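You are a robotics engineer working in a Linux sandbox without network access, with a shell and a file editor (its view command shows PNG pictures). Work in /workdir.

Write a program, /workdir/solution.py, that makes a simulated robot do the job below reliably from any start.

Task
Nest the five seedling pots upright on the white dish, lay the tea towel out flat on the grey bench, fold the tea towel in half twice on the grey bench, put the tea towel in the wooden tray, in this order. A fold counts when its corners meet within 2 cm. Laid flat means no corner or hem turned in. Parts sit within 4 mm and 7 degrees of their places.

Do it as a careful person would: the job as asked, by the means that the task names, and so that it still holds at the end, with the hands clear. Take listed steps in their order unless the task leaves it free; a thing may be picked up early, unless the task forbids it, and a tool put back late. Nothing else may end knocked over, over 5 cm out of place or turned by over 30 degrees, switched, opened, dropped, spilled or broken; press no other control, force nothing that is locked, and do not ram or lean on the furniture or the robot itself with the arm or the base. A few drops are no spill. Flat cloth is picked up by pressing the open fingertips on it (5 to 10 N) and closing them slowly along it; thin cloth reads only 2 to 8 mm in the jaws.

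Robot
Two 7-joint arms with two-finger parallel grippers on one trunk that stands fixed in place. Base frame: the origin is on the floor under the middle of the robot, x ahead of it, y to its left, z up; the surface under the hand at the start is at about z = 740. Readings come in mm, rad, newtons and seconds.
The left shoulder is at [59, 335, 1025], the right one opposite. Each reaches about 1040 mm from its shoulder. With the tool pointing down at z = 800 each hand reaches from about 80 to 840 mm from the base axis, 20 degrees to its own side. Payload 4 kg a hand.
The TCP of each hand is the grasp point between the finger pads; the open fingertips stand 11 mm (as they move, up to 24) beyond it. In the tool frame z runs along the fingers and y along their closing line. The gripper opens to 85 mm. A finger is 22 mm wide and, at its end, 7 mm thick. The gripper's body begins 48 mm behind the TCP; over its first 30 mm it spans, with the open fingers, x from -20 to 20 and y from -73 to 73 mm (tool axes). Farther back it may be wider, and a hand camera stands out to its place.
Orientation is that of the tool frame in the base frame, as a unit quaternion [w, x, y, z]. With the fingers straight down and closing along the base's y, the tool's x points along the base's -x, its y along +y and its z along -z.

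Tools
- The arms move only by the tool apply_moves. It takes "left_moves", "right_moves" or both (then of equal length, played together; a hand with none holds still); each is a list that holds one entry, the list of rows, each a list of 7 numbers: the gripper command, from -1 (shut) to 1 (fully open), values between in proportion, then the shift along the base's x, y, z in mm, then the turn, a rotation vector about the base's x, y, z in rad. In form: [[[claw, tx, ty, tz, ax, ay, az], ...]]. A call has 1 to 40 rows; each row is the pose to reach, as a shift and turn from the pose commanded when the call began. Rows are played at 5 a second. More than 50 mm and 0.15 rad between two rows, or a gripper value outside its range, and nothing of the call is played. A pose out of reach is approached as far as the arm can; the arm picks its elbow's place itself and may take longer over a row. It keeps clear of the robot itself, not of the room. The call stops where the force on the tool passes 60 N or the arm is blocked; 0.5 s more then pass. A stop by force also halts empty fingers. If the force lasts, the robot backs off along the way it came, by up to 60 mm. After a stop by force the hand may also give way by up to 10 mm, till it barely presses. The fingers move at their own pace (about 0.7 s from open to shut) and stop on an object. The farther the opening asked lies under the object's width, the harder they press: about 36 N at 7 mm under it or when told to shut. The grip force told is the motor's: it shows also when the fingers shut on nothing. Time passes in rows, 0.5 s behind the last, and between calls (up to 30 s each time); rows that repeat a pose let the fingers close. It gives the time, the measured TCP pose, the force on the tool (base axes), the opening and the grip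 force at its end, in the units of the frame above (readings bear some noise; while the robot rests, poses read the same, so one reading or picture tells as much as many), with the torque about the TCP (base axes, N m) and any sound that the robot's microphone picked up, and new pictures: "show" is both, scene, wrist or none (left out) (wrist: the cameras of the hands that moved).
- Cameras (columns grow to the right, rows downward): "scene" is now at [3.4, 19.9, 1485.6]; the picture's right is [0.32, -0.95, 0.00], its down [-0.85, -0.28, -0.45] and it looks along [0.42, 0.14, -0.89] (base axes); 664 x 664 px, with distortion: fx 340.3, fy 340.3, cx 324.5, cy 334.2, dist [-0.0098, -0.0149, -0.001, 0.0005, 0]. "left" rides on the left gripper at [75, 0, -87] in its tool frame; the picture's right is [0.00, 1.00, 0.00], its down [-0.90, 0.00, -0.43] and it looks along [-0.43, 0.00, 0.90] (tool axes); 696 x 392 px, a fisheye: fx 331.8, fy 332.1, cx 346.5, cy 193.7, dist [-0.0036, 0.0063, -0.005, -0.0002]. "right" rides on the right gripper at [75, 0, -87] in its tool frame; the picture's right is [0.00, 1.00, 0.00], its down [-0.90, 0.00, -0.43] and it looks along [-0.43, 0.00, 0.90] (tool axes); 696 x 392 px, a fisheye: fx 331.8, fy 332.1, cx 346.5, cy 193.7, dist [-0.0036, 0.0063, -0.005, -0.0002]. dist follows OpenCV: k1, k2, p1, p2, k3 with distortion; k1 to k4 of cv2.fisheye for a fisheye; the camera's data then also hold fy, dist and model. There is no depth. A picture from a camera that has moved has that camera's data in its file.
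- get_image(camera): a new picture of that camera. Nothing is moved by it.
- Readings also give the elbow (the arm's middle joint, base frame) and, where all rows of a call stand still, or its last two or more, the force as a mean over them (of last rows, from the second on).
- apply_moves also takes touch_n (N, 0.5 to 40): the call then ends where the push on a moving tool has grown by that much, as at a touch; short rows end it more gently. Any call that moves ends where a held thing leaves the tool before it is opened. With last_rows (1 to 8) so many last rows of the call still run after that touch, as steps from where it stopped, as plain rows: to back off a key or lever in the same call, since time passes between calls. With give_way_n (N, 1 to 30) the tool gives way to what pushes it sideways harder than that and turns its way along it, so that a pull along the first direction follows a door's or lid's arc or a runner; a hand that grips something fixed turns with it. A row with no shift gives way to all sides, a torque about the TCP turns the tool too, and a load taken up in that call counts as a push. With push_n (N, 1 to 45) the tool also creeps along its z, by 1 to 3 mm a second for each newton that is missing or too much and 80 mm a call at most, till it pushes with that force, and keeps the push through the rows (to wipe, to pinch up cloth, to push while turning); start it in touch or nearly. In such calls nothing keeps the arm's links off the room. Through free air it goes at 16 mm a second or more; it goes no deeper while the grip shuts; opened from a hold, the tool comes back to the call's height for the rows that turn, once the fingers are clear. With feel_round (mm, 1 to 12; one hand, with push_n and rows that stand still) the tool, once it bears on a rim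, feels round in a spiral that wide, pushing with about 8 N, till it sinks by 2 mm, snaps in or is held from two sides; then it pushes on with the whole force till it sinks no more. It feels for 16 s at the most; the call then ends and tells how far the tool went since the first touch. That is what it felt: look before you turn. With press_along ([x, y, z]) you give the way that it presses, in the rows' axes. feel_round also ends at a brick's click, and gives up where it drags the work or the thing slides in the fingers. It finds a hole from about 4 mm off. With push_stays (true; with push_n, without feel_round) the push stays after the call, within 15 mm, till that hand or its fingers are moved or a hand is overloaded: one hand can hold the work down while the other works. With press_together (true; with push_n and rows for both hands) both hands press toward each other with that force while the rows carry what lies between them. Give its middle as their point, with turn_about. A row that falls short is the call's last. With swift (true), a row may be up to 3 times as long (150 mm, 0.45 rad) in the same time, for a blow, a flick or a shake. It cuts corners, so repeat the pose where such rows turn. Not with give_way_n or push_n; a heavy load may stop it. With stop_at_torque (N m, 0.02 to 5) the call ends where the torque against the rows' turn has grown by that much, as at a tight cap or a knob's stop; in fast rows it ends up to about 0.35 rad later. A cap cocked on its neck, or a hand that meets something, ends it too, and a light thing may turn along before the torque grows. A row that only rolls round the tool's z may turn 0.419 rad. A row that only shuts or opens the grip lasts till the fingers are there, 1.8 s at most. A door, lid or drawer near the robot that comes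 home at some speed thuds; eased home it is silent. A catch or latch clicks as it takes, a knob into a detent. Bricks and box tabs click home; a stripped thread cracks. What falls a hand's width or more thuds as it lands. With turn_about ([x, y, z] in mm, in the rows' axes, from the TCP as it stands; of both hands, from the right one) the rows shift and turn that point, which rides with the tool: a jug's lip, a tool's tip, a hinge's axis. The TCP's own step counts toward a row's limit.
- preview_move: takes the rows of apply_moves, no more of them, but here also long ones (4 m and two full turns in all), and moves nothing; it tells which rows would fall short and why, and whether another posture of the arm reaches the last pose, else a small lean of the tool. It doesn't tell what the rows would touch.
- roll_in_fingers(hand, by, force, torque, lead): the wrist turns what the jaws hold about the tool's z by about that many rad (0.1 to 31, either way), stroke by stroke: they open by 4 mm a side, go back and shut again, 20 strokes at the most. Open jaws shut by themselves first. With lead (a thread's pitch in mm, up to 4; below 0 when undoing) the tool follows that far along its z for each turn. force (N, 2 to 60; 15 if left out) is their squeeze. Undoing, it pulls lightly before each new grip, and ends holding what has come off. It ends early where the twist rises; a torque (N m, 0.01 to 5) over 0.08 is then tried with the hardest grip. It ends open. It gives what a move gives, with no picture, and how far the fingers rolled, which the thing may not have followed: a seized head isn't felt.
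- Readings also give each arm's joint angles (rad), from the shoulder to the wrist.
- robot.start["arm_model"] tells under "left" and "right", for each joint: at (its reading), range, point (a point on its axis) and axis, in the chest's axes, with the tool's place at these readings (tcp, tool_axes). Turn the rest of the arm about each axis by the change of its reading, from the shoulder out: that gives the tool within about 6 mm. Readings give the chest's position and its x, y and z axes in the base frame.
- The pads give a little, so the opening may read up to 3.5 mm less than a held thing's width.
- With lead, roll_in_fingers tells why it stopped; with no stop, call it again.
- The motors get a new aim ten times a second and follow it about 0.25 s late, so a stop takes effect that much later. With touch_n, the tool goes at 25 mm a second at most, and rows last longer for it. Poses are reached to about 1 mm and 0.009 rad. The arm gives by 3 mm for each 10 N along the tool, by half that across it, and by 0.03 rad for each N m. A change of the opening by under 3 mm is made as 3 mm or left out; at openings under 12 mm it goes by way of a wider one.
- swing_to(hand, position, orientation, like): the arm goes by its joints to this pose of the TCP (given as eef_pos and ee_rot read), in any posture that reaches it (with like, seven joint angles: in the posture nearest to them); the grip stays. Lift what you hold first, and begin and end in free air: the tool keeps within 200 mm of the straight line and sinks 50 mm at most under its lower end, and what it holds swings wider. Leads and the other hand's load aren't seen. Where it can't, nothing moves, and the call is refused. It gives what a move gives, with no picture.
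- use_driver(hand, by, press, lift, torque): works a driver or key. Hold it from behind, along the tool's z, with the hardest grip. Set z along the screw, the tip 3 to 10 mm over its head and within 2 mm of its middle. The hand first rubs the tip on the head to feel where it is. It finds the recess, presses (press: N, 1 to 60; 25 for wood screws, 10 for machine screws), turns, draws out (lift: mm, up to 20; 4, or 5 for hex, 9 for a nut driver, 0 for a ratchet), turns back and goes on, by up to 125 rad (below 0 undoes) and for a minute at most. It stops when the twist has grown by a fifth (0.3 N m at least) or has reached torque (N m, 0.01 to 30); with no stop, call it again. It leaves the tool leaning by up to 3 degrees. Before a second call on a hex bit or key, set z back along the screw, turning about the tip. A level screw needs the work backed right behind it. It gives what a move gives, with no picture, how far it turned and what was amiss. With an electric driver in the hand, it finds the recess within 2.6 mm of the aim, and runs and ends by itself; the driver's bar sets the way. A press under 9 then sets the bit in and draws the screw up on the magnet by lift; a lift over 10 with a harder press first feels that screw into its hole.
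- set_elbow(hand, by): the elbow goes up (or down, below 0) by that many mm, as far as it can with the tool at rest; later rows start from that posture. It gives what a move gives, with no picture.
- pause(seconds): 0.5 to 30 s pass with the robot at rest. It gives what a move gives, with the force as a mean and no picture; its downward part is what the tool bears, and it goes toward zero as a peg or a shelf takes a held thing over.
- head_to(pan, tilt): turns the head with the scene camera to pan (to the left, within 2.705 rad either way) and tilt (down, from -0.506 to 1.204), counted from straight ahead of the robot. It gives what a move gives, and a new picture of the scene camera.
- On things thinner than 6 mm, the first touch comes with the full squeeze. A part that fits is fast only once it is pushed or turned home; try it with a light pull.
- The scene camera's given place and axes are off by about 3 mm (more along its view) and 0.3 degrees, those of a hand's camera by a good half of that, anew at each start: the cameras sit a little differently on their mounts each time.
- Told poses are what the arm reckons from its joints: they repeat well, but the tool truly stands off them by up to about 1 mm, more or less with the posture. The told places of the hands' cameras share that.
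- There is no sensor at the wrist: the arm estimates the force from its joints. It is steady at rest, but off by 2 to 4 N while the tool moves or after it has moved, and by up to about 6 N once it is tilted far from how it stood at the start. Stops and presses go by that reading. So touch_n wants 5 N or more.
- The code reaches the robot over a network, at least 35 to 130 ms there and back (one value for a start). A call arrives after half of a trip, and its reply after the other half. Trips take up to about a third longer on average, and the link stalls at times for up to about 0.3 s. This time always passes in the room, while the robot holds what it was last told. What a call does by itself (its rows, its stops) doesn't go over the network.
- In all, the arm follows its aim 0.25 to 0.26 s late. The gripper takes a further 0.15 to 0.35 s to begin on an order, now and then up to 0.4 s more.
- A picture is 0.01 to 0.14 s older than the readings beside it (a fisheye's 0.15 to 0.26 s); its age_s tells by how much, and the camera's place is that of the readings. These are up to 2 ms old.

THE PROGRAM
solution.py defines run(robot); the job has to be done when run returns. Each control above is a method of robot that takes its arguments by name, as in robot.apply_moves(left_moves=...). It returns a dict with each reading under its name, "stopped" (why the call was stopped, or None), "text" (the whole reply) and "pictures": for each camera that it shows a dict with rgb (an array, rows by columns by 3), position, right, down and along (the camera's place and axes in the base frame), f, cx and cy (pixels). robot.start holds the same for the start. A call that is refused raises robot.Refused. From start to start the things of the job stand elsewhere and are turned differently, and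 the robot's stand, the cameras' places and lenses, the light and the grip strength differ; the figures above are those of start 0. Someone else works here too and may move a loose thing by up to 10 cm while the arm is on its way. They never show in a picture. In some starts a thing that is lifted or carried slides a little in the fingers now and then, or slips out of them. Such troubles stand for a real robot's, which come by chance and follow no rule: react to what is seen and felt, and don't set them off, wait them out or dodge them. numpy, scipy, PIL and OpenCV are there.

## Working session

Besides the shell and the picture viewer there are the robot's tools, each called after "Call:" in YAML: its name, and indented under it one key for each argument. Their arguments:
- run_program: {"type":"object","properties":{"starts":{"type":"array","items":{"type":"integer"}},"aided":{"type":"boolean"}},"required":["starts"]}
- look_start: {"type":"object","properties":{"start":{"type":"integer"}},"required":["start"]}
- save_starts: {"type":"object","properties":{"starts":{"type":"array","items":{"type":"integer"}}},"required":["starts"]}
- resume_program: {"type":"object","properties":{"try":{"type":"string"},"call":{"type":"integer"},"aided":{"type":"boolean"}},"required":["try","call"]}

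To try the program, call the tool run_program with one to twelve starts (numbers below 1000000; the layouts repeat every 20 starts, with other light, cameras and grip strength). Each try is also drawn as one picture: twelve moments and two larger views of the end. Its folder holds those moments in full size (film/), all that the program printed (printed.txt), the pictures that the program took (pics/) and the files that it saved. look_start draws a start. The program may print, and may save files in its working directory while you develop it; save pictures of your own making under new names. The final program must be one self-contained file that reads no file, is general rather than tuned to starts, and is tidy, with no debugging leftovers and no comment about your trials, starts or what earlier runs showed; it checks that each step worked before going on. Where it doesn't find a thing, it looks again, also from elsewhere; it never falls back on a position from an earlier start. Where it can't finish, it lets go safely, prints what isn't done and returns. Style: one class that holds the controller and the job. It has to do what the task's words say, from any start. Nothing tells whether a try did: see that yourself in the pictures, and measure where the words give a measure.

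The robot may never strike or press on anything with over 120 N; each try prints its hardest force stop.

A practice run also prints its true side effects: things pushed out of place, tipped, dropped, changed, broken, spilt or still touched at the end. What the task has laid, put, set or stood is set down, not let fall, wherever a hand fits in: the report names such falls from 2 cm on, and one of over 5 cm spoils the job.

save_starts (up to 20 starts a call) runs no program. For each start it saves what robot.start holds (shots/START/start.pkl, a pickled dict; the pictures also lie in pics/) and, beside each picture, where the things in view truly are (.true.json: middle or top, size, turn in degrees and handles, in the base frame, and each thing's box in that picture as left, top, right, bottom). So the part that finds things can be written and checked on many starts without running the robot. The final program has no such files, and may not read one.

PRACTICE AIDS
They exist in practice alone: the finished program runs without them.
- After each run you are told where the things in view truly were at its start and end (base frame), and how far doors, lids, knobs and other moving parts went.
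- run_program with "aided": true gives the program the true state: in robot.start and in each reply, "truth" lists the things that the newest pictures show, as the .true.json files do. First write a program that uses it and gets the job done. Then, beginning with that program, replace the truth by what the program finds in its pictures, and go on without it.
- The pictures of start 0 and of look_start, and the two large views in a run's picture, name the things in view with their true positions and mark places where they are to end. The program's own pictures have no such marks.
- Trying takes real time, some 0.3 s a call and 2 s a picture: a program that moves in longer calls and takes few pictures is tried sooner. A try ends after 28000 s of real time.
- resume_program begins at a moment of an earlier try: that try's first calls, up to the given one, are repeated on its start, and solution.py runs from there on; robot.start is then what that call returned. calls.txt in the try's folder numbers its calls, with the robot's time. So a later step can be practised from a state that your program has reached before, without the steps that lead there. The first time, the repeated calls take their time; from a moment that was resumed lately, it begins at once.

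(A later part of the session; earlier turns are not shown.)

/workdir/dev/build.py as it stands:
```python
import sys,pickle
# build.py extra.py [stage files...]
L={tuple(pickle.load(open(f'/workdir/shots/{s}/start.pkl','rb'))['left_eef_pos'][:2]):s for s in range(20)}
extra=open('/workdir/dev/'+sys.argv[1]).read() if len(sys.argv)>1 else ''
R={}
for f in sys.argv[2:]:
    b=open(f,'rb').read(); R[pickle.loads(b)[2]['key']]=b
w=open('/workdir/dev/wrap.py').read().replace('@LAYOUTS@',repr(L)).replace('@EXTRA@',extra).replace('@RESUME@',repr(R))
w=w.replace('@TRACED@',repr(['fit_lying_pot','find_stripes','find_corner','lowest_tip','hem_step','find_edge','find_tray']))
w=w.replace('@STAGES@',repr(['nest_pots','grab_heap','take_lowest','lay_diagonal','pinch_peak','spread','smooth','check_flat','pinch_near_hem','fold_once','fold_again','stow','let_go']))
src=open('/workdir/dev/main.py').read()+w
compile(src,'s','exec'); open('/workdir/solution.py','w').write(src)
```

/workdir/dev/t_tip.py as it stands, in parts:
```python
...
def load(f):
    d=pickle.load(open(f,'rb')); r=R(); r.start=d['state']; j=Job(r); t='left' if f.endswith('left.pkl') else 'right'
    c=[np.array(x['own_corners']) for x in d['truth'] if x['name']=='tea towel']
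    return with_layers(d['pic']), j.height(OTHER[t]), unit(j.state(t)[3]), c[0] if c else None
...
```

View /workdir/viz/a.png

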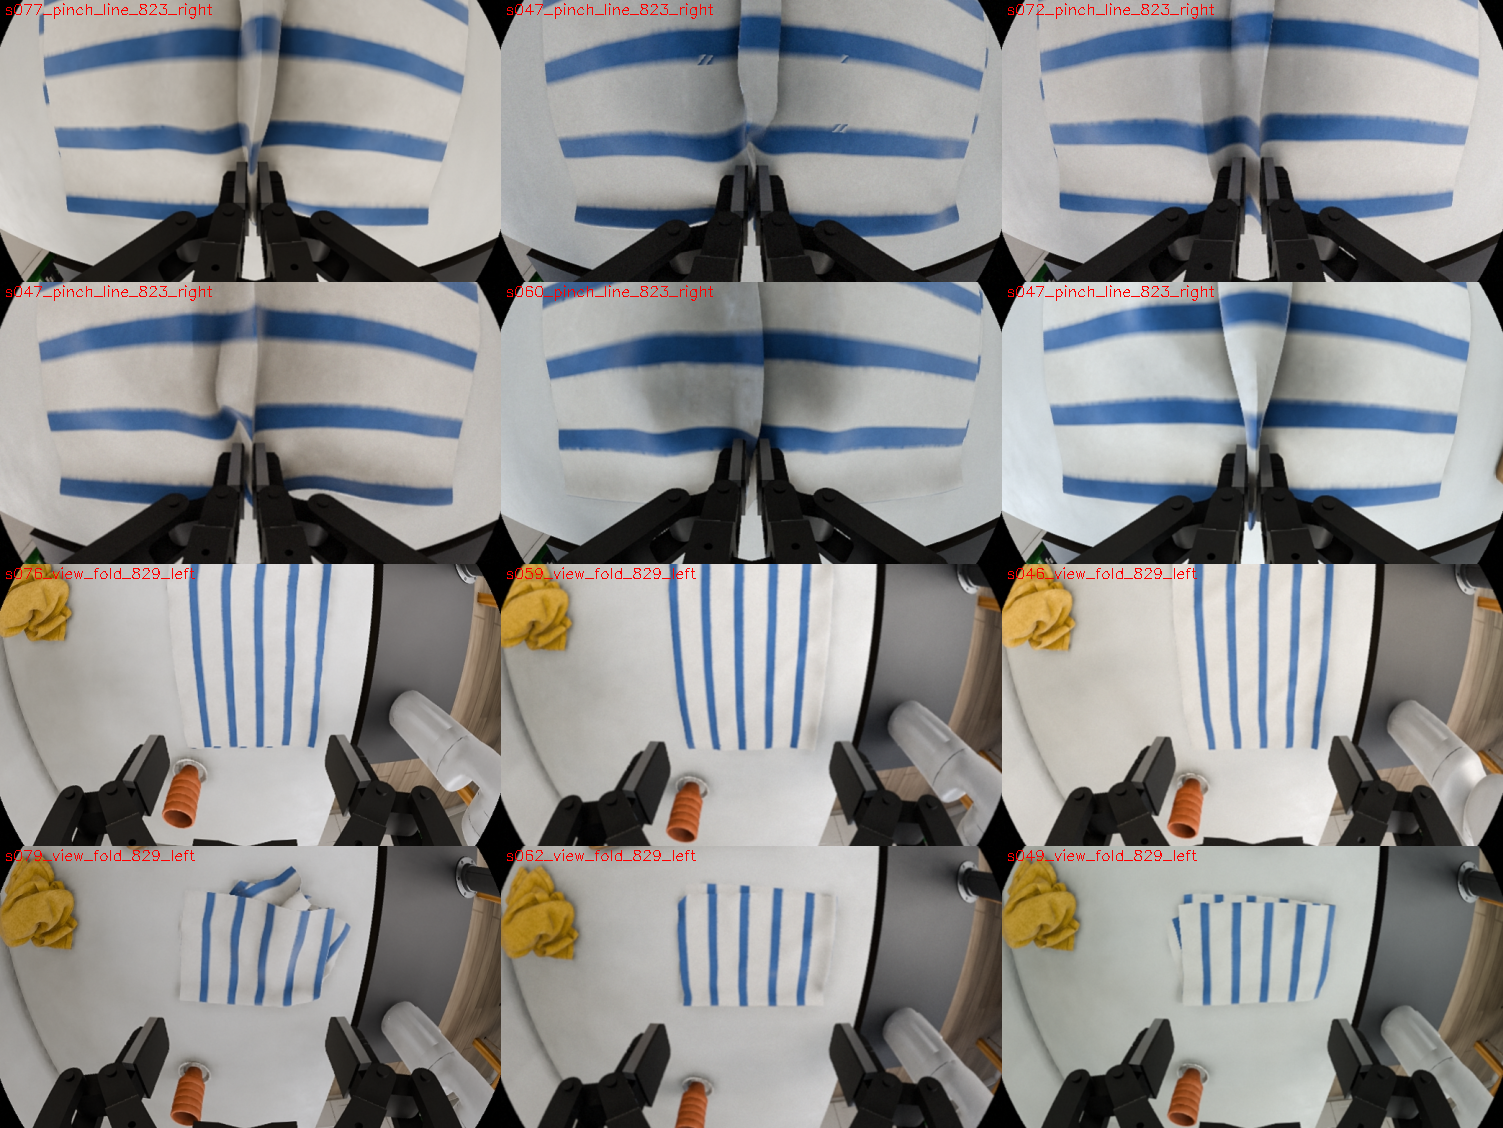

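```bash
cd /workdir && for s in 13 0 19; do echo "--- $s"; grep -B4 -m1 "arm was blocked" runs/014_start$s/log.txt | cut -c1-250| sed -E 's/ F\[[^]]*\]//g'; done; python - <<'E'
import pickle,glob,numpy as np
for run,pats in (('13',['s04[0-9]*']),('11',['s04[0-9]*']),('17',['s04[0-9]*'])):
    print(run)
    for f in sorted(glob.glob(f'/workdir/runs/014_start{run}/s*.pkl')):
        n=f.split('/')[-1]
        if any(k in n for k in ('find_tip','_pot','locate')): continue
        s=pickle.load(open(f,'rb'))['state']
        print(' ',n[:22].ljust(22),'R',np.round(s['right_eef_pos']).astype(int),np.round(s['right_elbow']).astype(int),np.round(s['right_joint angles'],1),'L',np.round(s['left_elbow']).astype(int),np.round(s['left_joint angles'][2],1))
        if 'fold_again' in n or run=='13' and 'grab_heap' in n and n>'s04': break
E
```

```text
--- 13
== smooth() after call 190
329s/1016 press_590 | l 328.0+323.9j z749.0 gap 0.0 gf 25 | r 327.9+113.1j z749.0 gap 0.0 gf 25 
330s/1019 bear_down_596 | l 328.5+323.6j z744.2 gap 0.0 gf 24 | r 327.8+113.5j z740.9 gap 0.0 gf 25 
332s/1024 bear_down_596 | l 328.5+323.5j z741.0 gap 0.0 gf 25 | r 327.8+113.7j z740.8 gap 0.0 gf 25 
334s/1034 slide_733 | l 263.2+323.7j z743.0 gap 0.0 gf 25 | r 277.7+108.7j z741.8 gap 0.0 gf 25 STOP stopped in row 9 (right hand): the arm was blocked (forearm on the robot's body); the comm
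--- 0
234s/814 press_590 | l 326.1+310.1j z749.6 gap 0.0 gf 29 | r 325.9+99.2j z748.2 gap 0.0 gf 28 
235s/818 bear_down_596 | l 325.8+310.3j z743.2 gap 0.0 gf 29 | r 325.6+100.0j z741.4 gap 0.0 gf 29 
236s/821 bear_down_596 | l 326.7+310.0j z741.0 gap 0.0 gf 29 | r 325.6+100.1j z741.3 gap 0.0 gf 29 
237s/824 bear_down_596 | l 326.7+310.0j z741.0 gap 0.0 gf 29 | r 325.6+100.1j z741.3 gap 0.0 gf 29 
240s/834 slide_733 | l 264.0+310.9j z742.3 gap 0.0 gf 29 | r 277.1+95.6j z741.7 gap 0.0 gf 29 STOP stopped in row 9 (right hand): the arm was blocked (forearm on the robot's body); the comm
--- 19
241s/818 press_590 | l 331.7+296.8j z748.9 gap 0.0 gf 30 | r 331.9+86.5j z748.0 gap 0.0 gf 30 
242s/822 bear_down_596 | l 331.4+296.7j z746.4 gap 0.0 gf 31 | r 330.8+86.1j z741.4 gap 0.0 gf 31 
243s/825 bear_down_596 | l 331.1+296.6j z742.6 gap 0.0 gf 31 | r 331.0+86.4j z741.2 gap 0.0 gf 31 
245s/829 bear_down_596 | l 331.4+296.4j z741.3 gap 0.0 gf 31 | r 331.0+86.4j z741.2 gap 0.0 gf 31 
247s/837 slide_733 | l 268.2+297.1j z743.4 gap 0.0 gf 30 | r 281.9+81.6j z741.5 gap 0.0 gf 31 STOP stopped in row 9 (right hand): the arm was blocked (forearm on the robot's body); the comm
13
  s028_grab_heap_623_sce R [ 340 -400 1054] [  42 -341 1445] [ 0.3 -0.1  0.5  1.9  0.   1.3  1.4] L [ 113  394 1437] -0.1
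  s046_lay_diagonal_689_ R [ 540  -84 1152] [ 241 -148 1359] [-2.4 -0.6 -1.9  1.  -1.   1.9  1.7] L [ 242  467 1379] -0.5
  s047_pinch_peak_702_le R [260 -76 824] [  27  -58 1345] [-1.5 -0.7 -2.   2.2 -0.9  0.8  1.7] L [ 308  318 1365] -0.9
  s048_pinch_peak_703_le R [260 -76 824] [  27  -58 1345] [-1.5 -0.7 -2.   2.2 -0.9  0.8  1.7] L [ 352  294 1326] -0.6
  s049_spread_722_scene. R [ 707   66 1299] [ 128  -28 1310] [-1.8 -0.8 -1.7  1.  -0.4  0.7  1.1] L [ 103  360 1442] -0.4
  s050_grab_heap_623_sce R [ 340 -399 1055] [  36 -440 1430] [-1.7  0.3 -1.7  1.8  0.3  1.4  1.1] L [ 123  386 1437] 0.1
11
  s018_grab_heap_623_sce R [ 340 -400 1054] [  42 -343 1445] [ 0.3 -0.1  0.6  1.9  0.   1.3  1.4] L [ 134  373 1437] 0.4
  s036_lay_diagonal_689_ R [ 540 -109 1152] [ 279 -394 1378] [-0.2  0.6 -1.   1.   0.1  1.5  1. ] L [ 242  470 1378] -0.5
  s037_pinch_peak_702_le R [ 260 -101  824] [ 237 -265 1401] [ 0.4  0.5 -0.6  2.3  0.5  0.5  0.2] L [ 319  303 1356] -0.9
  s038_pinch_peak_703_le R [ 260 -101  824] [ 237 -265 1401] [ 0.4  0.5 -0.6  2.3  0.5  0.5  0.2] L [ 342  316 1337] -0.6
  s039_spread_722_scene. R [ 708   60 1298] [ 238 -199 1383] [ 0.7  0.6 -0.3  1.   1.3  1.   0.3] L [ 103  360 1442] -0.4
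  s040_view_sides_740_le R [491  83 923] [ 331 -177 1308] [ 0.5  0.8 -0.5  1.1  0.4  1.3  0.6] L [ 230  393 1404] -0.4
  s041_view_sides_740_ri R [491  83 923] [ 331 -177 1308] [ 0.5  0.8 -0.5  1.1  0.4  1.3  0.6] L [ 230  393 1404] -0.4
  s042_view_sides_740_le R [450  83 984] [ 287 -183 1347] [ 0.6  0.7 -0.4  1.1  0.3  1.4  0.6] L [ 166  370 1430] -0.3
  s043_view_sides_740_ri R [450  83 984] [ 287 -183 1347] [ 0.6  0.7 -0.4  1.1  0.3  1.4  0.6] L [ 166  370 1430] -0.3
  s044_fold_once_803_rig R [442  72 766] [ 341 -147 1279] [ 0.6  0.9 -0.4  1.4  0.4  0.9  0.5] L [ 322  309 1353] -0.0
  s045_fold_once_807_sce R [ 586   70 1028] [ 318 -165 1314] [ 0.6  0.8 -0.4  0.7  0.4  1.5  0.7] L [ 220  379 1411] -0.3
  s046_view_fold_829_lef R [ 339 -401 1054] [  45 -330 1445] [-0.4 -0.  -0.1  1.9 -0.   1.3  1.5] L [ 127  339 1440] -0.5
  s047_pinch_line_823_ri R [287 229 767] [ 191  -12 1268] [ 1.2  1.  -0.1  1.3  0.2  0.9 -1.3] L [ 342  289 1335] -0.1
  s048_fold_again_842_sc R [290  33 954] [ 141 -214 1421] [ 1.   0.3 -0.1  1.8  0.1  1.  -1.1] L [ 281  214 1363] -0.1
17
  s020_grab_heap_623_sce R [ 340 -400 1054] [  41 -343 1445] [ 0.3 -0.1  0.5  1.9  0.   1.3  1.4] L [ 144  364 1436] 0.6
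  s036_lay_diagonal_689_ R [ 540  -57 1152] [ 248 -286 1398] [ 0.3  0.5 -0.1  1.  -0.3  1.6  1.2] L [ 243  489 1369] 2.4
  s037_pinch_peak_702_le R [260 -48 824] [ 176 -186 1403] [ 0.9  0.5 -0.   2.1  0.   0.5  0.6] L [ 305  346 1367] 2.1
  s038_pinch_peak_703_le R [260 -48 824] [ 176 -186 1403] [ 0.9  0.5 -0.   2.1  0.   0.5  0.6] L [ 359  353 1321] 2.4
  s039_spread_722_scene. R [ 708   51 1298] [ 182 -160 1390] [1.  0.5 0.3 1.1 0.9 0.8 0.4] L [ 103  353 1443] 2.4
  s040_view_sides_740_le R [492  74 924] [ 278 -135 1328] [ 0.7  0.8 -0.   1.1  0.   1.3  0.8] L [ 257  518 1346] 1.9
  s041_view_sides_740_ri R [492  74 924] [ 278 -135 1328] [ 0.7  0.8 -0.   1.1  0.   1.3  0.8] L [ 257  518 1346] 1.9
  s042_view_sides_740_le R [449  74 984] [ 234 -145 1360] [ 0.8  0.6  0.1  1.1 -0.   1.4  0.8] L [ 196  508 1381] 1.8
  s043_view_sides_740_ri R [449  74 984] [ 234 -145 1360] [ 0.8  0.6  0.1  1.1 -0.   1.4  0.8] L [ 196  508 1381] 1.8
  s044_fold_once_803_rig R [444  60 765] [ 286 -100 1295] [ 0.8  0.9  0.   1.5 -0.1  0.8  0.8] L [ 353  458 1299] 2.3
  s045_fold_once_807_sce R [ 586   58 1028] [ 279 -138 1329] [0.7 0.8 0.1 0.8 0.1 1.4 0.9] L [ 248  504 1359] 1.9
  s046_view_fold_829_lef R [ 340 -399 1054] [  44 -339 1445] [ 0.2 -0.   0.4  1.9  0.   1.3  1.4] L [ 184  412 1419] 1.8
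  s047_pinch_line_823_ri R [289 217 766] [ 167  -10 1275] [ 1.3  0.9  0.1  1.3  0.   0.8 -1.2] L [ 376  394 1295] 2.4
  s048_fold_again_842_sc R [289  41 956] [ 125 -199 1419] [ 1.1  0.4  0.1  1.7  0.1  1.  -1.1] L [ 421  346 1241] 1.7
```

```bash
cd /workdir && f(){ sed -E 's/ F\[[^]]*\]//g' | cut -c1-200; }; echo "--- 4"; grep -B6 "== let_go" runs/014_start4/log.txt | f; echo "--- 19"; grep -B5 "== let_go.*out of reach" runs/014_start19/log.txt | f; echo "--- 15"; grep -B6 "== let_go" runs/014_start15/log.txt | f; echo "--- 8";  grep -B8 "== let_go.*held" runs/014_start8/log.txt | f; echo "--- 12"; grep -B9 "== let_go.*force" runs/014_start12/log.txt | f;  python - <<'E'
import pickle,glob,numpy as np
for run in ('4','19'):
    fs=sorted(glob.glob(f'/workdir/runs/014_start{run}/s*find_tip*.pkl')); last=None
    for f in fs:
        k=f.split('_')[-2:]
        if k!=last:
            s=pickle.load(open(f,'rb'))['state']; print(run,f.split('/')[-1][:22],'L',np.round(s['left_eef_pos']).astype(int),np.round(s['left_elbow']).astype(int),np.round(s['left_joint angles'],1),'R',np.round(s['right_joint angles'],1))
        last=k
E
```

```text
--- 4
    s035_find_tip_641_left [[480, 0, 1457], [523, -24, 1011], [481, 4, 877], [442, 28, 1137]] open 0.09
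      lowest_tip -> None
189s/602 find_tip_640 | r 480.6+0.1j z1419.8 gap 2.1 gf 22 
    s036_find_tip_641_left [[480, 0, 1416], [524, -24, 970], [482, 3, 837], [443, 29, 1096]] open 0.09
      lowest_tip -> (494.0, -102.7, 804.2)
192s/612 take_lowest_660 | l 481.4-28.2j z821.3 gap 85.3 gf 0 MISS 95 STOP stopped in row 11 (left hand): the arm was blocked (upper arm on something outside); the c
== let_go <run_path>.Trouble: stopped in row 11 (left hand): the arm was blocked (upper arm on something outside); the commanded pose is now the measured one
--
      lowest_tip -> (468.5, 17.5, 942.9)
259s/940 take_lowest_660 | r 473.3+37.4j z960.0 gap 85.3 gf 0 
261s/948 take_lowest_661 | r 473.0+36.5j z960.2 gap 0.8 gf 19 
264s/961 take_lowest_663 | l 480.2+0.4j z1178.9 gap 6.1 gf 17 STOP stopped in row 10 (left hand): the force on the tool changed by as much as was asked; the 
264s/965 take_lowest_665 | l 480.1+0.4j z1164.1 gap 6.1 gf 17 | r 473.0+36.7j z960.6 gap 0.8 gf 19 
267s/986 hand_over_675 | l 480.6+99.7j z1079.7 gap 5.7 gf 16 | r 480.4-60.4j z1190.4 gap 0.0 gf 13 STOP stopped in row 11 (right hand): the held thing left the tool; the commanded pose is now th
== let_go <run_path>.Trouble: stopped in row 11 (right hand): the held thing left the tool; the commanded pose is now the measured one
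--- 19
335s/1315 take_lowest_660 | l 423.4-14.0j z980.1 gap 85.3 gf 0 
337s/1320 take_lowest_661 | l 423.7-14.0j z980.4 gap 0.0 gf 29 
338s/1326 take_lowest_667 | l 386.1+121.2j z980.4 gap 84.8 gf 0 
341s/1335 find_tip_634 | r 479.9+0.6j z1620.3 gap 3.2 gf 38 
342s/1339 find_tip_635 | l 387.7+131.2j z961.3 gap 84.8 gf 0 MISS 29 
== let_go <run_path>.Trouble: a pose is out of reach
--- 15
    s030_find_tip_641_right [[481, 33, 950], [485, -64, 946], [444, -54, 1035], [454, 38, 1174]] open 0.09
      lowest_tip -> (484.2, -65.7, 949.4)
153s/458 take_lowest_660 | r 489.5-46.1j z966.5 gap 85.2 gf 0 
158s/485 take_lowest_661 | r 489.6-46.4j z966.6 gap 1.9 gf 3 
162s/503 take_lowest_663 | l 480.8+0.0j z1238.3 gap 5.3 gf 27 STOP stopped in row 14 (left hand): the force on the tool changed by as much as was asked; the 
162s/507 take_lowest_665 | l 480.7-0.2j z1222.9 gap 5.3 gf 27 | r 489.5-46.2j z968.3 gap 0.0 gf 22 
== let_go <run_path>.Trouble: the towel slipped out
--- 8
      find_corner -> (442.3+174.8j, <114.6, False, False)
331s/1367 press_590 | l 412.1+200.8j z745.1 gap 54.1 gf 0 
332s/1371 bear_down_596 | l 412.3+201.4j z737.2 gap 54.4 gf 1 
334s/1375 bear_down_596 | l 412.1+201.6j z736.9 gap 54.7 gf 3 
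335s/1382 pinch_peak_703 | l 412.6+201.8j z741.2 gap 0.0 gf 34 
    s061_pinch_peak_703_left [[259, 6, 805], [482, 363, 753], [293, 574, 742], [419, 143, 742]] open 0.43
== spread() after call 209
336s/1389 hang_713 | l 412.0+201.2j z798.7 gap 0.0 gf 34 MISS 33 | r 259.8+20.3j z861.6 gap 1.9 gf 43 MISS 29 STOP stopped in row 3 (left hand): the held thing left the tool; the commanded pose is now
== let_go <run_path>.Trouble: stopped in row 3 (left hand): the held thing left the tool; the commanded pose is now the measured one
--- 12
295s/1237 lay_diagonal_693 | l 260.7+475.6j z780.1 gap 60.4 gf 0 
296s/1241 lay_diagonal_694 | l 260.6+525.4j z930.5 gap 60.4 gf 0 
== pinch_peak() after call 194
300s/1284 pinch_peak_701 | l 474.6+62.1j z949.4 gap 85.2 gf 0 
    s059_pinch_peak_702_left [[256, 483, 741], [443, 92, 781], [259, -100, 817], [452, 321, 750]] open 0.53
      find_stripes -> (450.1+130.1j, <125.2, 0.86)
      hem_step -> -0.05
      find_corner -> (453.9+124.8j, <125.2, False, False)
302s/1327 press_590 | l 420.4+145.4j z766.7 gap 54.0 gf 0 MISS 22 STOP stopped in row 6 (left hand): the force on the tool passed its limit at 60 N (the readings
== let_go <run_path>.Trouble: stopped in row 6 (left hand): the force on the tool passed its limit at 60 N (the readings are from after the stop); the commanded pose is now the measured one
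4 s019_find_tip_636_righ L [ 467   19 1621] [  56  337 1446] [ 0.3 -0.   0.1  0.9 -0.9  1.   0.7] R [-1.   1.2 -0.6  2.2 -1.2  1.   3.1]
4 s020_find_tip_641_righ L [ 466   20 1583] [  31  346 1444] [ 0.3 -0.1  0.1  1.1 -1.   0.9  0.8] R [-1.   1.2 -0.6  2.2 -1.2  1.   3.1]
4 s031_find_tip_636_left L [428 187 935] [ 272  655 1187] [-1.   1.2 -0.6  2.2 -1.2  1.   3.1] R [-1.7 -0.  -1.9  0.9 -1.   1.   0.7]
4 s032_find_tip_641_left L [428 187 935] [ 272  655 1187] [-1.   1.2 -0.6  2.2 -1.2  1.   3.1] R [-1.6  0.1 -2.1  1.1 -0.7  0.8  0.7]
4 s038_find_tip_636_righ L [ 466   19 1621] [  51  334 1445] [-0.2 -0.  -0.4  0.9 -0.9  1.   0.7] R [-1.3  1.7 -1.3  2.2 -0.1  0.4  2. ]
4 s039_find_tip_641_righ L [ 466   19 1582] [  23  327 1444] [-0.2 -0.1 -0.4  1.1 -1.1  0.9  0.8] R [-1.3  1.7 -1.3  2.2 -0.1  0.4  2. ]
19 s019_find_tip_636_righ L [ 466   19 1621] [  54  337 1445] [ 0.3 -0.   0.   0.9 -0.9  1.   0.6] R [-1.   1.2 -0.6  2.2 -1.2  1.   3.1]
19 s020_find_tip_641_righ L [ 466   20 1582] [  29  344 1444] [ 0.3 -0.1  0.   1.1 -1.   0.9  0.8] R [-1.   1.2 -0.6  2.2 -1.2  1.   3.1]
19 s031_find_tip_636_left L [428 186 935] [ 273  656 1185] [-1.   1.2 -0.6  2.2 -1.2  1.   3. ] R [-1.7 -0.  -1.9  0.9 -1.   1.1  0.7]
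19 s032_find_tip_641_left L [429 186 935] [ 273  656 1185] [-1.   1.2 -0.6  2.2 -1.2  1.   3. ] R [-1.6  0.1 -2.1  1.1 -0.7  0.8  0.7]
19 s040_find_tip_636_righ L [ 466   20 1622] [  53  338 1445] [ 0.3 -0.   0.   0.9 -0.9  1.   0.6] R [-1.3  1.8 -1.4  2.2  0.4  0.4  1.5]
19 s041_find_tip_641_righ L [ 466   20 1581] [  27  345 1444] [ 0.3 -0.1  0.   1.1 -1.   0.9  0.8] R [-1.3  1.8 -1.4  2.2  0.4  0.4  1.5]
19 s050_find_tip_636_left L [429 187 934] [ 272  656 1185] [-1.   1.2 -0.6  2.2 -1.2  1.   3. ] R [-1.   0.2 -1.8  0.9 -0.3  0.8  0.4]
19 s051_find_tip_641_left L [429 187 934] [ 272  656 1185] [-1.   1.2 -0.6  2.2 -1.2  1.   3. ] R [-1.3  0.3 -2.   1.1 -0.3  0.7  0.5]
```

```bash
cd /workdir && ls && ls dev && wc -l dev/main.py dev/x3.py dev/build.py && sed -n 1,330p dev/main.py
```

```text
dev
pics
runs
shots
solution.py
start0
viz
base.py
build.py
col.py
dry.py
e1.py
e2.py
e3.py
e4.py
e5.py
e6.py
e7.py
e8.py
folds.py
geo.py
lanes.py
main.py
main_v1.py
main_v2.py
meas.py
ortho.py
sheet.py
short.py
space.py
t_diff.py
t_dish.py
t_grad.py
t_held.py
t_hem.py
t_ik.py
t_pots.py
t_tip.py
t_tip2.py
wrap.py
x1.py
x2.py
x3.py
  903 dev/main.py
   44 dev/x3.py
   12 dev/build.py
  959 total
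"""Nest the seedling pots on the dish, lay the tea towel flat, fold it twice and put it in the tray.

Places and directions in a plane are complex numbers, x + iy in the base frame. A hand's pose is the
place and height of its shut fingertips, the bearing of its camera, its lean and its opening.
"""
import cv2
import numpy as np
from scipy import ndimage, optimize
from scipy.spatial.transform import Rotation

HANDS = ("left", "right")
OTHER = {"left": "right", "right": "left"}
SIDE = {"left": 1, "right": -1}
INWARD = {"left": -np.pi / 2, "right": np.pi / 2}
SHOULDER = {"left": 59 + 335j, "right": 59 - 335j}
SHOULDER_Z = 1025.0
TIP = 24.0
WRIST = 334.0
BENCH = 740.0

POT_RADIUS, POT_HEIGHT, POT_PITCH, POTS = 29.0, 56.0, 18.0, 5
POT_PARTS = (((8.5, 29.0), (-8.5, 29.0)), ((-8.5, 24.5), (-47.5, 17.0)))
LYING_TILT, LYING_COLLAR = 1.26, 30.0
DISH_RADIUS, DISH_HEIGHT, DISH_FLOOR = 37.0, 12.0, 4.0
LENGTH, WIDTH = 492.0, 340.0
STRIPES, PERIOD, BAND = 10, 49.2, 13.0
HEM = {False: BAND / 2, True: PERIOD - BAND / 2}


class Trouble(Exception):
    """A step did not work."""


def pose(at=np.nan, z=np.nan, yaw=np.nan, lean=np.nan, gap=np.nan):
    """A way point; what is left out stays as it is."""
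    return np.array([at, z, yaw, lean, gap], complex)


def heading(angle):
    return np.exp(1j * angle)


def unit(vector):
    return vector / max(abs(vector), 1e-9)


def tilt(lean):
    return Rotation.from_rotvec([lean.imag, -lean.real, 0])


def tool_frame(way):
    """The TCP and the rotation of a pose."""
    turn = tilt(way[3]) * Rotation.from_euler("xz", [np.pi, way[2].real])
    return np.array([way[0].real, way[0].imag, way[1].real]) - turn.apply([0, 0, TIP]), turn


def level(z):
    """The map from places to points of a level plane."""
    return lambda at: np.stack([at.real, at.imag, np.full(np.shape(at), float(z))], -1)


def upright(foot, along):
    """The map from (length + i height) to points of an upright plane."""
    return lambda at: np.stack([foot.real + along.real * at.real, foot.imag + along.imag * at.real, at.imag], -1)


def grid(u0, u1, v0, v1, step):
    return np.arange(u0, u1 + 0.01, step)[:, None] + 1j * np.arange(v0, v1 + 0.01, step)


def project(pic, points):
    rel = points - pic["position"]
    x, y, z = rel @ pic["right"], rel @ pic["down"], rel @ pic["along"]
    k = pic["dist"]
    if pic["model"] == "fisheye":
        r = np.hypot(x, y) + 1e-9
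        t = np.arctan2(r, z)
        scale = t * np.polyval([k[3], k[2], k[1], k[0], 1], t * t) / r
        u, v = x * scale, y * scale
    else:
        a, b = x / np.maximum(z, 1e-3), y / np.maximum(z, 1e-3)
        r2 = np.minimum(a * a + b * b, 2.5)
        scale = np.polyval([k[4], k[1], k[0], 1], r2)
        u = a * scale + 2 * k[2] * a * b + k[3] * (r2 + 2 * a * a)
        v = b * scale + k[2] * (r2 + 2 * b * b) + 2 * k[3] * a * b
    return np.clip(pic["f"] * u + pic["cx"], -9, 9999), np.clip(pic["fy"] * v + pic["cy"], -9, 9999)


def sample(pic, layer, points):
    """A layer of the picture at a 2-D array of points; NaN where they are out of view."""
    u, v = project(pic, points)
    return cv2.remap(pic[layer], u.astype(np.float32), v.astype(np.float32), cv2.INTER_LINEAR, borderValue=np.nan)


def with_layers(pic):
    """Adds colour layers that are measured against the bench, so light and colour cast drop out."""
    pic = dict(pic, colour=cv2.GaussianBlur(np.asarray(pic["rgb"], np.float32), (0, 0), 0.6) + 4)
    seen = sample(pic, "colour", level(BENCH)(grid(220, 900, -400, 750, 12))).reshape(-1, 3)
    seen = seen[np.all(seen > 0, axis=1)]
    if len(seen) < 50:
        seen = pic["colour"].reshape(-1, 3)
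    white = np.median(seen[seen.min(1) >= np.median(seen.min(1))], 0)
    red, green, blue = np.moveaxis(pic["colour"] / white, 2, 0).astype(np.float32)
    dark = np.maximum(red, blue) < 0.22
    pic["light"] = np.log((red + green + blue) / 3)
    pic["red"] = np.log(red / green)
    pic["yellow"] = np.log(green / blue)
    pic["blue"] = np.where(dark, np.nan, np.clip((1 - red / blue) / 0.55, 0, 1)).astype(np.float32)
    return pic


def descend(cost, start, step):
    simplex = start + np.vstack([np.zeros(len(start)), step * np.eye(len(start))])
    return optimize.minimize(cost, start, method="Nelder-Mead", options=dict(initial_simplex=simplex, xatol=0.2))


def camera_place(pic):
    return complex(*pic["position"][:2])


def fit_rim(pic, layer, guess, z, radius, spread):
    """Fits a circle to where a layer falls off, on the side away from the camera.

    Gives its centre, the height at which it has the known radius, and the share of it that fits.
    """
    centre, size = guess, radius
    for reach in (8, 4):
        rays = unit(centre - camera_place(pic)) * heading(np.linspace(-spread, spread, 60))
        steps = size + np.arange(-reach, reach, 0.25)
        values = sample(pic, layer, level(z)(centre + rays[:, None] * steps))
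        if layer == "red":
            values = np.minimum(values, 0.55)
        fall = -ndimage.gaussian_filter1d(np.nan_to_num(values, nan=9), 3, axis=1, order=1)
        edge = centre + rays * steps[fall.argmax(1)]
        fit = optimize.least_squares(lambda p: abs(edge - p[0] - 1j * p[1]) - p[2],
                                     [centre.real, centre.imag, size], loss="cauchy", f_scale=0.5)
        centre, size = complex(*fit.x[:2]), fit.x[2]
    scale = radius / size
    good = (abs(fit.fun) < 1.0) & (fall.max(1) > 0.003)
    return (camera_place(pic) + (centre - camera_place(pic)) * scale,
            pic["position"][2] + (z - pic["position"][2]) * scale, good.mean())


def ring(inner, outer, step):
    half = step * np.ceil(outer / step)
    r = abs(grid(-half, half, -half, half, step))
    mask = ((r >= inner) & (r <= outer)).astype(np.float32)
    return mask / mask.sum()


def find_pots(pic, z):
    """Places of the pot rims that show at a height."""
    cells = grid(170, 900, -450, 900, 2.0)
    clay = (sample(pic, "red", level(z)(cells)) > 0.45).astype(np.float32)
    inside = cv2.filter2D(clay, -1, ring(0, POT_RADIUS - 2, 2.0))
    score = inside - 0.6 * cv2.filter2D(clay, -1, ring(POT_RADIUS + 1, POT_RADIUS + 7, 2.0))
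    pots = []
    while score.max() > 0.55:
        pots.append(cells.flat[score.argmax()])
        score[abs(cells - pots[-1]) < 1.8 * POT_RADIUS] = 0
    return pots


def fit_lying_pot(pic, guess):
    """The middle of a lying pot's collar, the bearing of its mouth, and the share of its outline that fits."""
    clay, circle = pic["red"] > 0.25, heading(np.arange(20) * np.pi / 10)
    parts = [np.vstack([level(z)(radius * circle) for z, radius in part]) for part in POT_PARTS]

    def misfit(p):
        drawn = np.zeros(clay.shape, np.uint8)
        for part in parts:
            points = tilt(-LYING_TILT * heading(p[2] / 30)).apply(part) + [p[0], p[1], BENCH + LYING_COLLAR]
            cv2.fillConvexPoly(drawn, cv2.convexHull(np.c_[project(pic, points)].round().astype(np.int32)), 1)
        return -clay[drawn > 0].sum() / max(drawn.sum(), 1)

    starts = [np.array([at.real, at.imag, 30 * angle]) for angle in np.arange(8) * np.pi / 4
              for at in [guess + 12 * heading(angle)]]
    fit = min((descend(misfit, start, 8) for start in starts), key=lambda fit: fit.fun)
    return complex(*fit.x[:2]), fit.x[2] / 30, -fit.fun


def find_edge(pic, around):
    """How far ahead the bench begins."""
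    cells = around.imag * 1j + grid(130, 260, -150, 150, 1.0)
    light = np.nan_to_num(sample(pic, "light", level(BENCH)(cells)))
    return np.median(cells.real[ndimage.gaussian_filter1d(light, 2, axis=0, order=1).argmax(0), 0])


def find_tray(pic):
    """The tray's middle, its long axis, its length and its width, or None."""
    cells = grid(190, 900, -550, 750, 2.0)
    red, yellow = (sample(pic, layer, level(BENCH + 28)(cells)) for layer in ("red", "yellow"))
    wood = ndimage.binary_opening((red > 0.17) & (red < 0.5) & (yellow > 0.3) & (yellow < 1.0), np.ones((4, 4)))
    labels, _ = ndimage.label(wood)
    for k in np.argsort(-np.bincount(labels.ravel())[1:])[:3]:
        spots = cells[labels == k + 1]
        centre, size, angle = cv2.minAreaRect(np.c_[spots.real, spots.imag].astype(np.float32))
        if 200 < min(size) < 275 and 280 < max(size) < 350:
            axis = heading(np.radians(angle)) * (1 if size[0] > size[1] else 1j)
            return complex(*centre), axis * np.sign(axis.real), max(size), min(size)
    return None


def find_dish(pic, around, reach):
    """The best match for a colourless disc that is lighter than its surround all the way round."""
    cells = around + grid(-reach - 45, reach + 45, -reach - 45, reach + 45, 1.5)
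    points = level(BENCH + DISH_HEIGHT)(cells)
    light = sample(pic, "light", points)
    plain = (abs(sample(pic, "red", points)) < 0.15) & (light > -0.8)
    light = cv2.GaussianBlur(np.where(plain, light, np.nan), (0, 0), 0.8)
    steps = []
    for ray in heading(np.arange(24) * np.pi / 12):
        inner, outer = (ray * r / 1.5 for r in (DISH_RADIUS - 3, DISH_RADIUS + 3))
        steps.append(np.roll(light, (-round(inner.real), -round(inner.imag)), (0, 1))
                     - np.roll(light, (-round(outer.real), -round(outer.imag)), (0, 1)))
    score = np.clip(np.nan_to_num(steps), -0.1, 0.06).mean(0) / 0.06
    score[cv2.filter2D(plain.astype(np.float32), -1, ring(0, DISH_RADIUS - 4, 1.5)) < 0.9] = 0
    score[abs(cells - around) > reach] = 0
    return cells.flat[score.argmax()], score.max()


def stripe_depth(at, count, width):
    """How far inside the stripes a place is; the first stripe runs from 0 to i * width."""
    nearest = np.clip(np.round(at.real / PERIOD), 0, count - 1) * PERIOD
    return np.minimum(BAND / 2 - abs(at.real - nearest), abs(width) / 2 - abs(at.imag - width / 2))


def find_stripes(pic, plane, count, width, window, guess, reach, angles):
    """Fits the part of the stripe pattern inside a window.

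    Gives the end of the first stripe, the direction across the stripes, and how well they fit (0 to 1).
    """
    step = 3.0
    cells = grid(*window, step)
    middle = cells.mean()
    pattern = np.clip(stripe_depth(cells, count, width) / 2, -1, 1).astype(np.float32)
    reach = step * round(reach / step)
    wide = grid(window[0] - reach, window[1] + reach, window[2] - reach, window[3] + reach, step)
    best = (-np.inf,)
    for angle in angles:
        blue = np.nan_to_num(sample(pic, "blue", plane(guess + heading(angle) * (wide - middle))))
        _, score, _, (j, i) = cv2.minMaxLoc(cv2.matchTemplate(blue, pattern, cv2.TM_CCORR))
        if score > best[0]:
            best = score, guess + heading(angle) * (wide[i, j] - cells[0, 0]), angle
    cells = grid(*window, 1.5)
    depth = stripe_depth(cells, count, width)
    pattern = np.clip(depth / 2, -1, 1)
    arm = abs(cells[0, 0] - middle)

    def seen(p):
        return np.nan_to_num(sample(pic, "blue", plane(complex(p[0], p[1]) + heading(p[2] / arm) * (cells - middle))))

    fit = descend(lambda p: -(seen(p) * pattern).mean(), np.array([best[1].real, best[1].imag, best[2] * arm]), 3)
    blue = seen(fit.x) > 0.5
    quality = blue[depth > 2.5].mean() - blue[depth < -3].sum() / (depth > 0).sum()
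    axis = heading(fit.x[2] / arm)
    return complex(*fit.x[:2]) - axis * middle, axis, quality


def hem_step(pic, end, axis, span):
    """How clearly a white hem's edge shows beyond the last stripe, over a span along that stripe."""
    points = level(BENCH + 2)(end + axis * grid(-58, -26, *sorted(span), 1.0))
    cloth = sample(pic, "light", points) + 2 * sample(pic, "red", points) + 2 * sample(pic, "yellow", points)
    profile = ndimage.uniform_filter1d(cloth.mean(1), 4)
    steps = profile[7:] - profile[:-7]
    return steps[7:18].max() - max(np.median(steps), 0) if abs(steps).max() < 0.6 else 0.0


def find_corner(pic, guess, side, bearings, reach):
    """A corner of the towel: its place, its long edge's direction, whether its hem is white and its tip lies out."""
    window = (-51, 60, *sorted((-30 * side, 70 * side)))
    end, axis, quality = find_stripes(pic, level(BENCH + 2), 2, side * WIDTH, window, guess, reach, bearings)
    if quality < 0.6:
        raise Trouble("a corner of the towel does not show")
    white = bool(hem_step(pic, end, axis, (8 * side, 66 * side)) > 0.025)
    tip = level(BENCH + 2)(end + axis * grid(-3, 3, *sorted((4 * side, 14 * side)), 1.0))
    out = hem_step(pic, end, axis, (4 * side, 18 * side)) > 0.015 if white else sample(pic, "blue", tip).mean() > 0.5
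    return end - axis * HEM[white], axis, white, bool(out)


def hanging_outline(before, after, plane, cells):
    """For each column of an upright plane, how far down the cloth has come between two pictures."""
    points = plane(cells)
    old, new = (np.sqrt(np.exp(sample(pic, "light", points))) * 2 for pic in (before, after))
    plain = [(sample(pic, "red", points) < 0.2) & (sample(pic, "yellow", points) < 0.35) for pic in (before, after)]
    blue = sample(after, "blue", points) > 0.5
    change = new - old * np.nanmedian(new / old)
    sharp, busy = (np.nan_to_num(ndimage.gaussian_gradient_magnitude(layer, 1.2)) for layer in (change, old))
    sharp = (sharp > max(0.008, 3.5 * np.median(sharp)) + 0.2 * busy) & ndimage.binary_erosion(plain[1], iterations=4)
    cloth = ndimage.binary_opening(sharp | plain[1] & (abs(change) > 0.2) | blue, np.ones((2, 2)))
    labels, _ = ndimage.label(ndimage.binary_dilation(cloth, iterations=2))
    joined = np.bincount(labels.ravel(), (blue | cloth & (cells.imag > cells.imag.max() - 45)).ravel()) > 30
    return np.where(joined[labels] & cloth, cells.imag + 3, np.inf).min(1)


def lowest_tip(outlines, heights, eye, plane, cells):
    """The lowest tip of a cloth that was seen at three heights, or None; a nearer tip seems to sink faster."""
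    across, last = cells.real[:, 0], outlines[-1]
    tips = []
    for k in np.flatnonzero((last == ndimage.minimum_filter1d(last, 31)) & (last < last.min() + 40)):
        column = across[(abs(across - across[k]) < 15) & (last < last[k] + 3)].mean()
        seen = np.array([outline[abs(across - column) < 9].min() for outline in outlines])
        if np.isfinite(seen).all() and abs(seen[0] + seen[2] - 2 * seen[1]) < 7:
            depth = (heights[0] - heights[2]) / max(seen[0] - seen[2], 1)
            if 0.45 < depth < 1.6:
                tips.append(eye + depth * (plane(np.array(column + 1j * seen[2])) - eye))
    return min(tips, key=lambda tip: tip[2], default=None)


class Job:
    def __init__(self, robot):
        self.robot = robot
        self.now = robot.start
        self.yaw = {hand: np.pi for hand in HANDS}
        self.gap = {hand: 85.0 for hand in HANDS}
        self.nested = 0
        self.skew = 0

    # Moving and looking

    def state(self, hand):
        w, x, y, z = self.now[hand + "_ee_rot"]
        turn = Rotation.from_quat([x, y, z, w])
        axis = turn.apply([0, 0, 1])
        tip = np.array(self.now[hand + "_eef_pos"]) + TIP * axis
        lean = unit(complex(*axis[:2])) * np.arccos(np.clip(-axis[2], -1, 1))
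        side = complex(*(tilt(lean).inv() * turn).apply([1, 0, 0])[:2])
        self.yaw[hand] += np.angle(side / heading(self.yaw[hand]))
        return pose(complex(*tip[:2]), tip[2], self.yaw[hand], lean, self.gap[hand])
```

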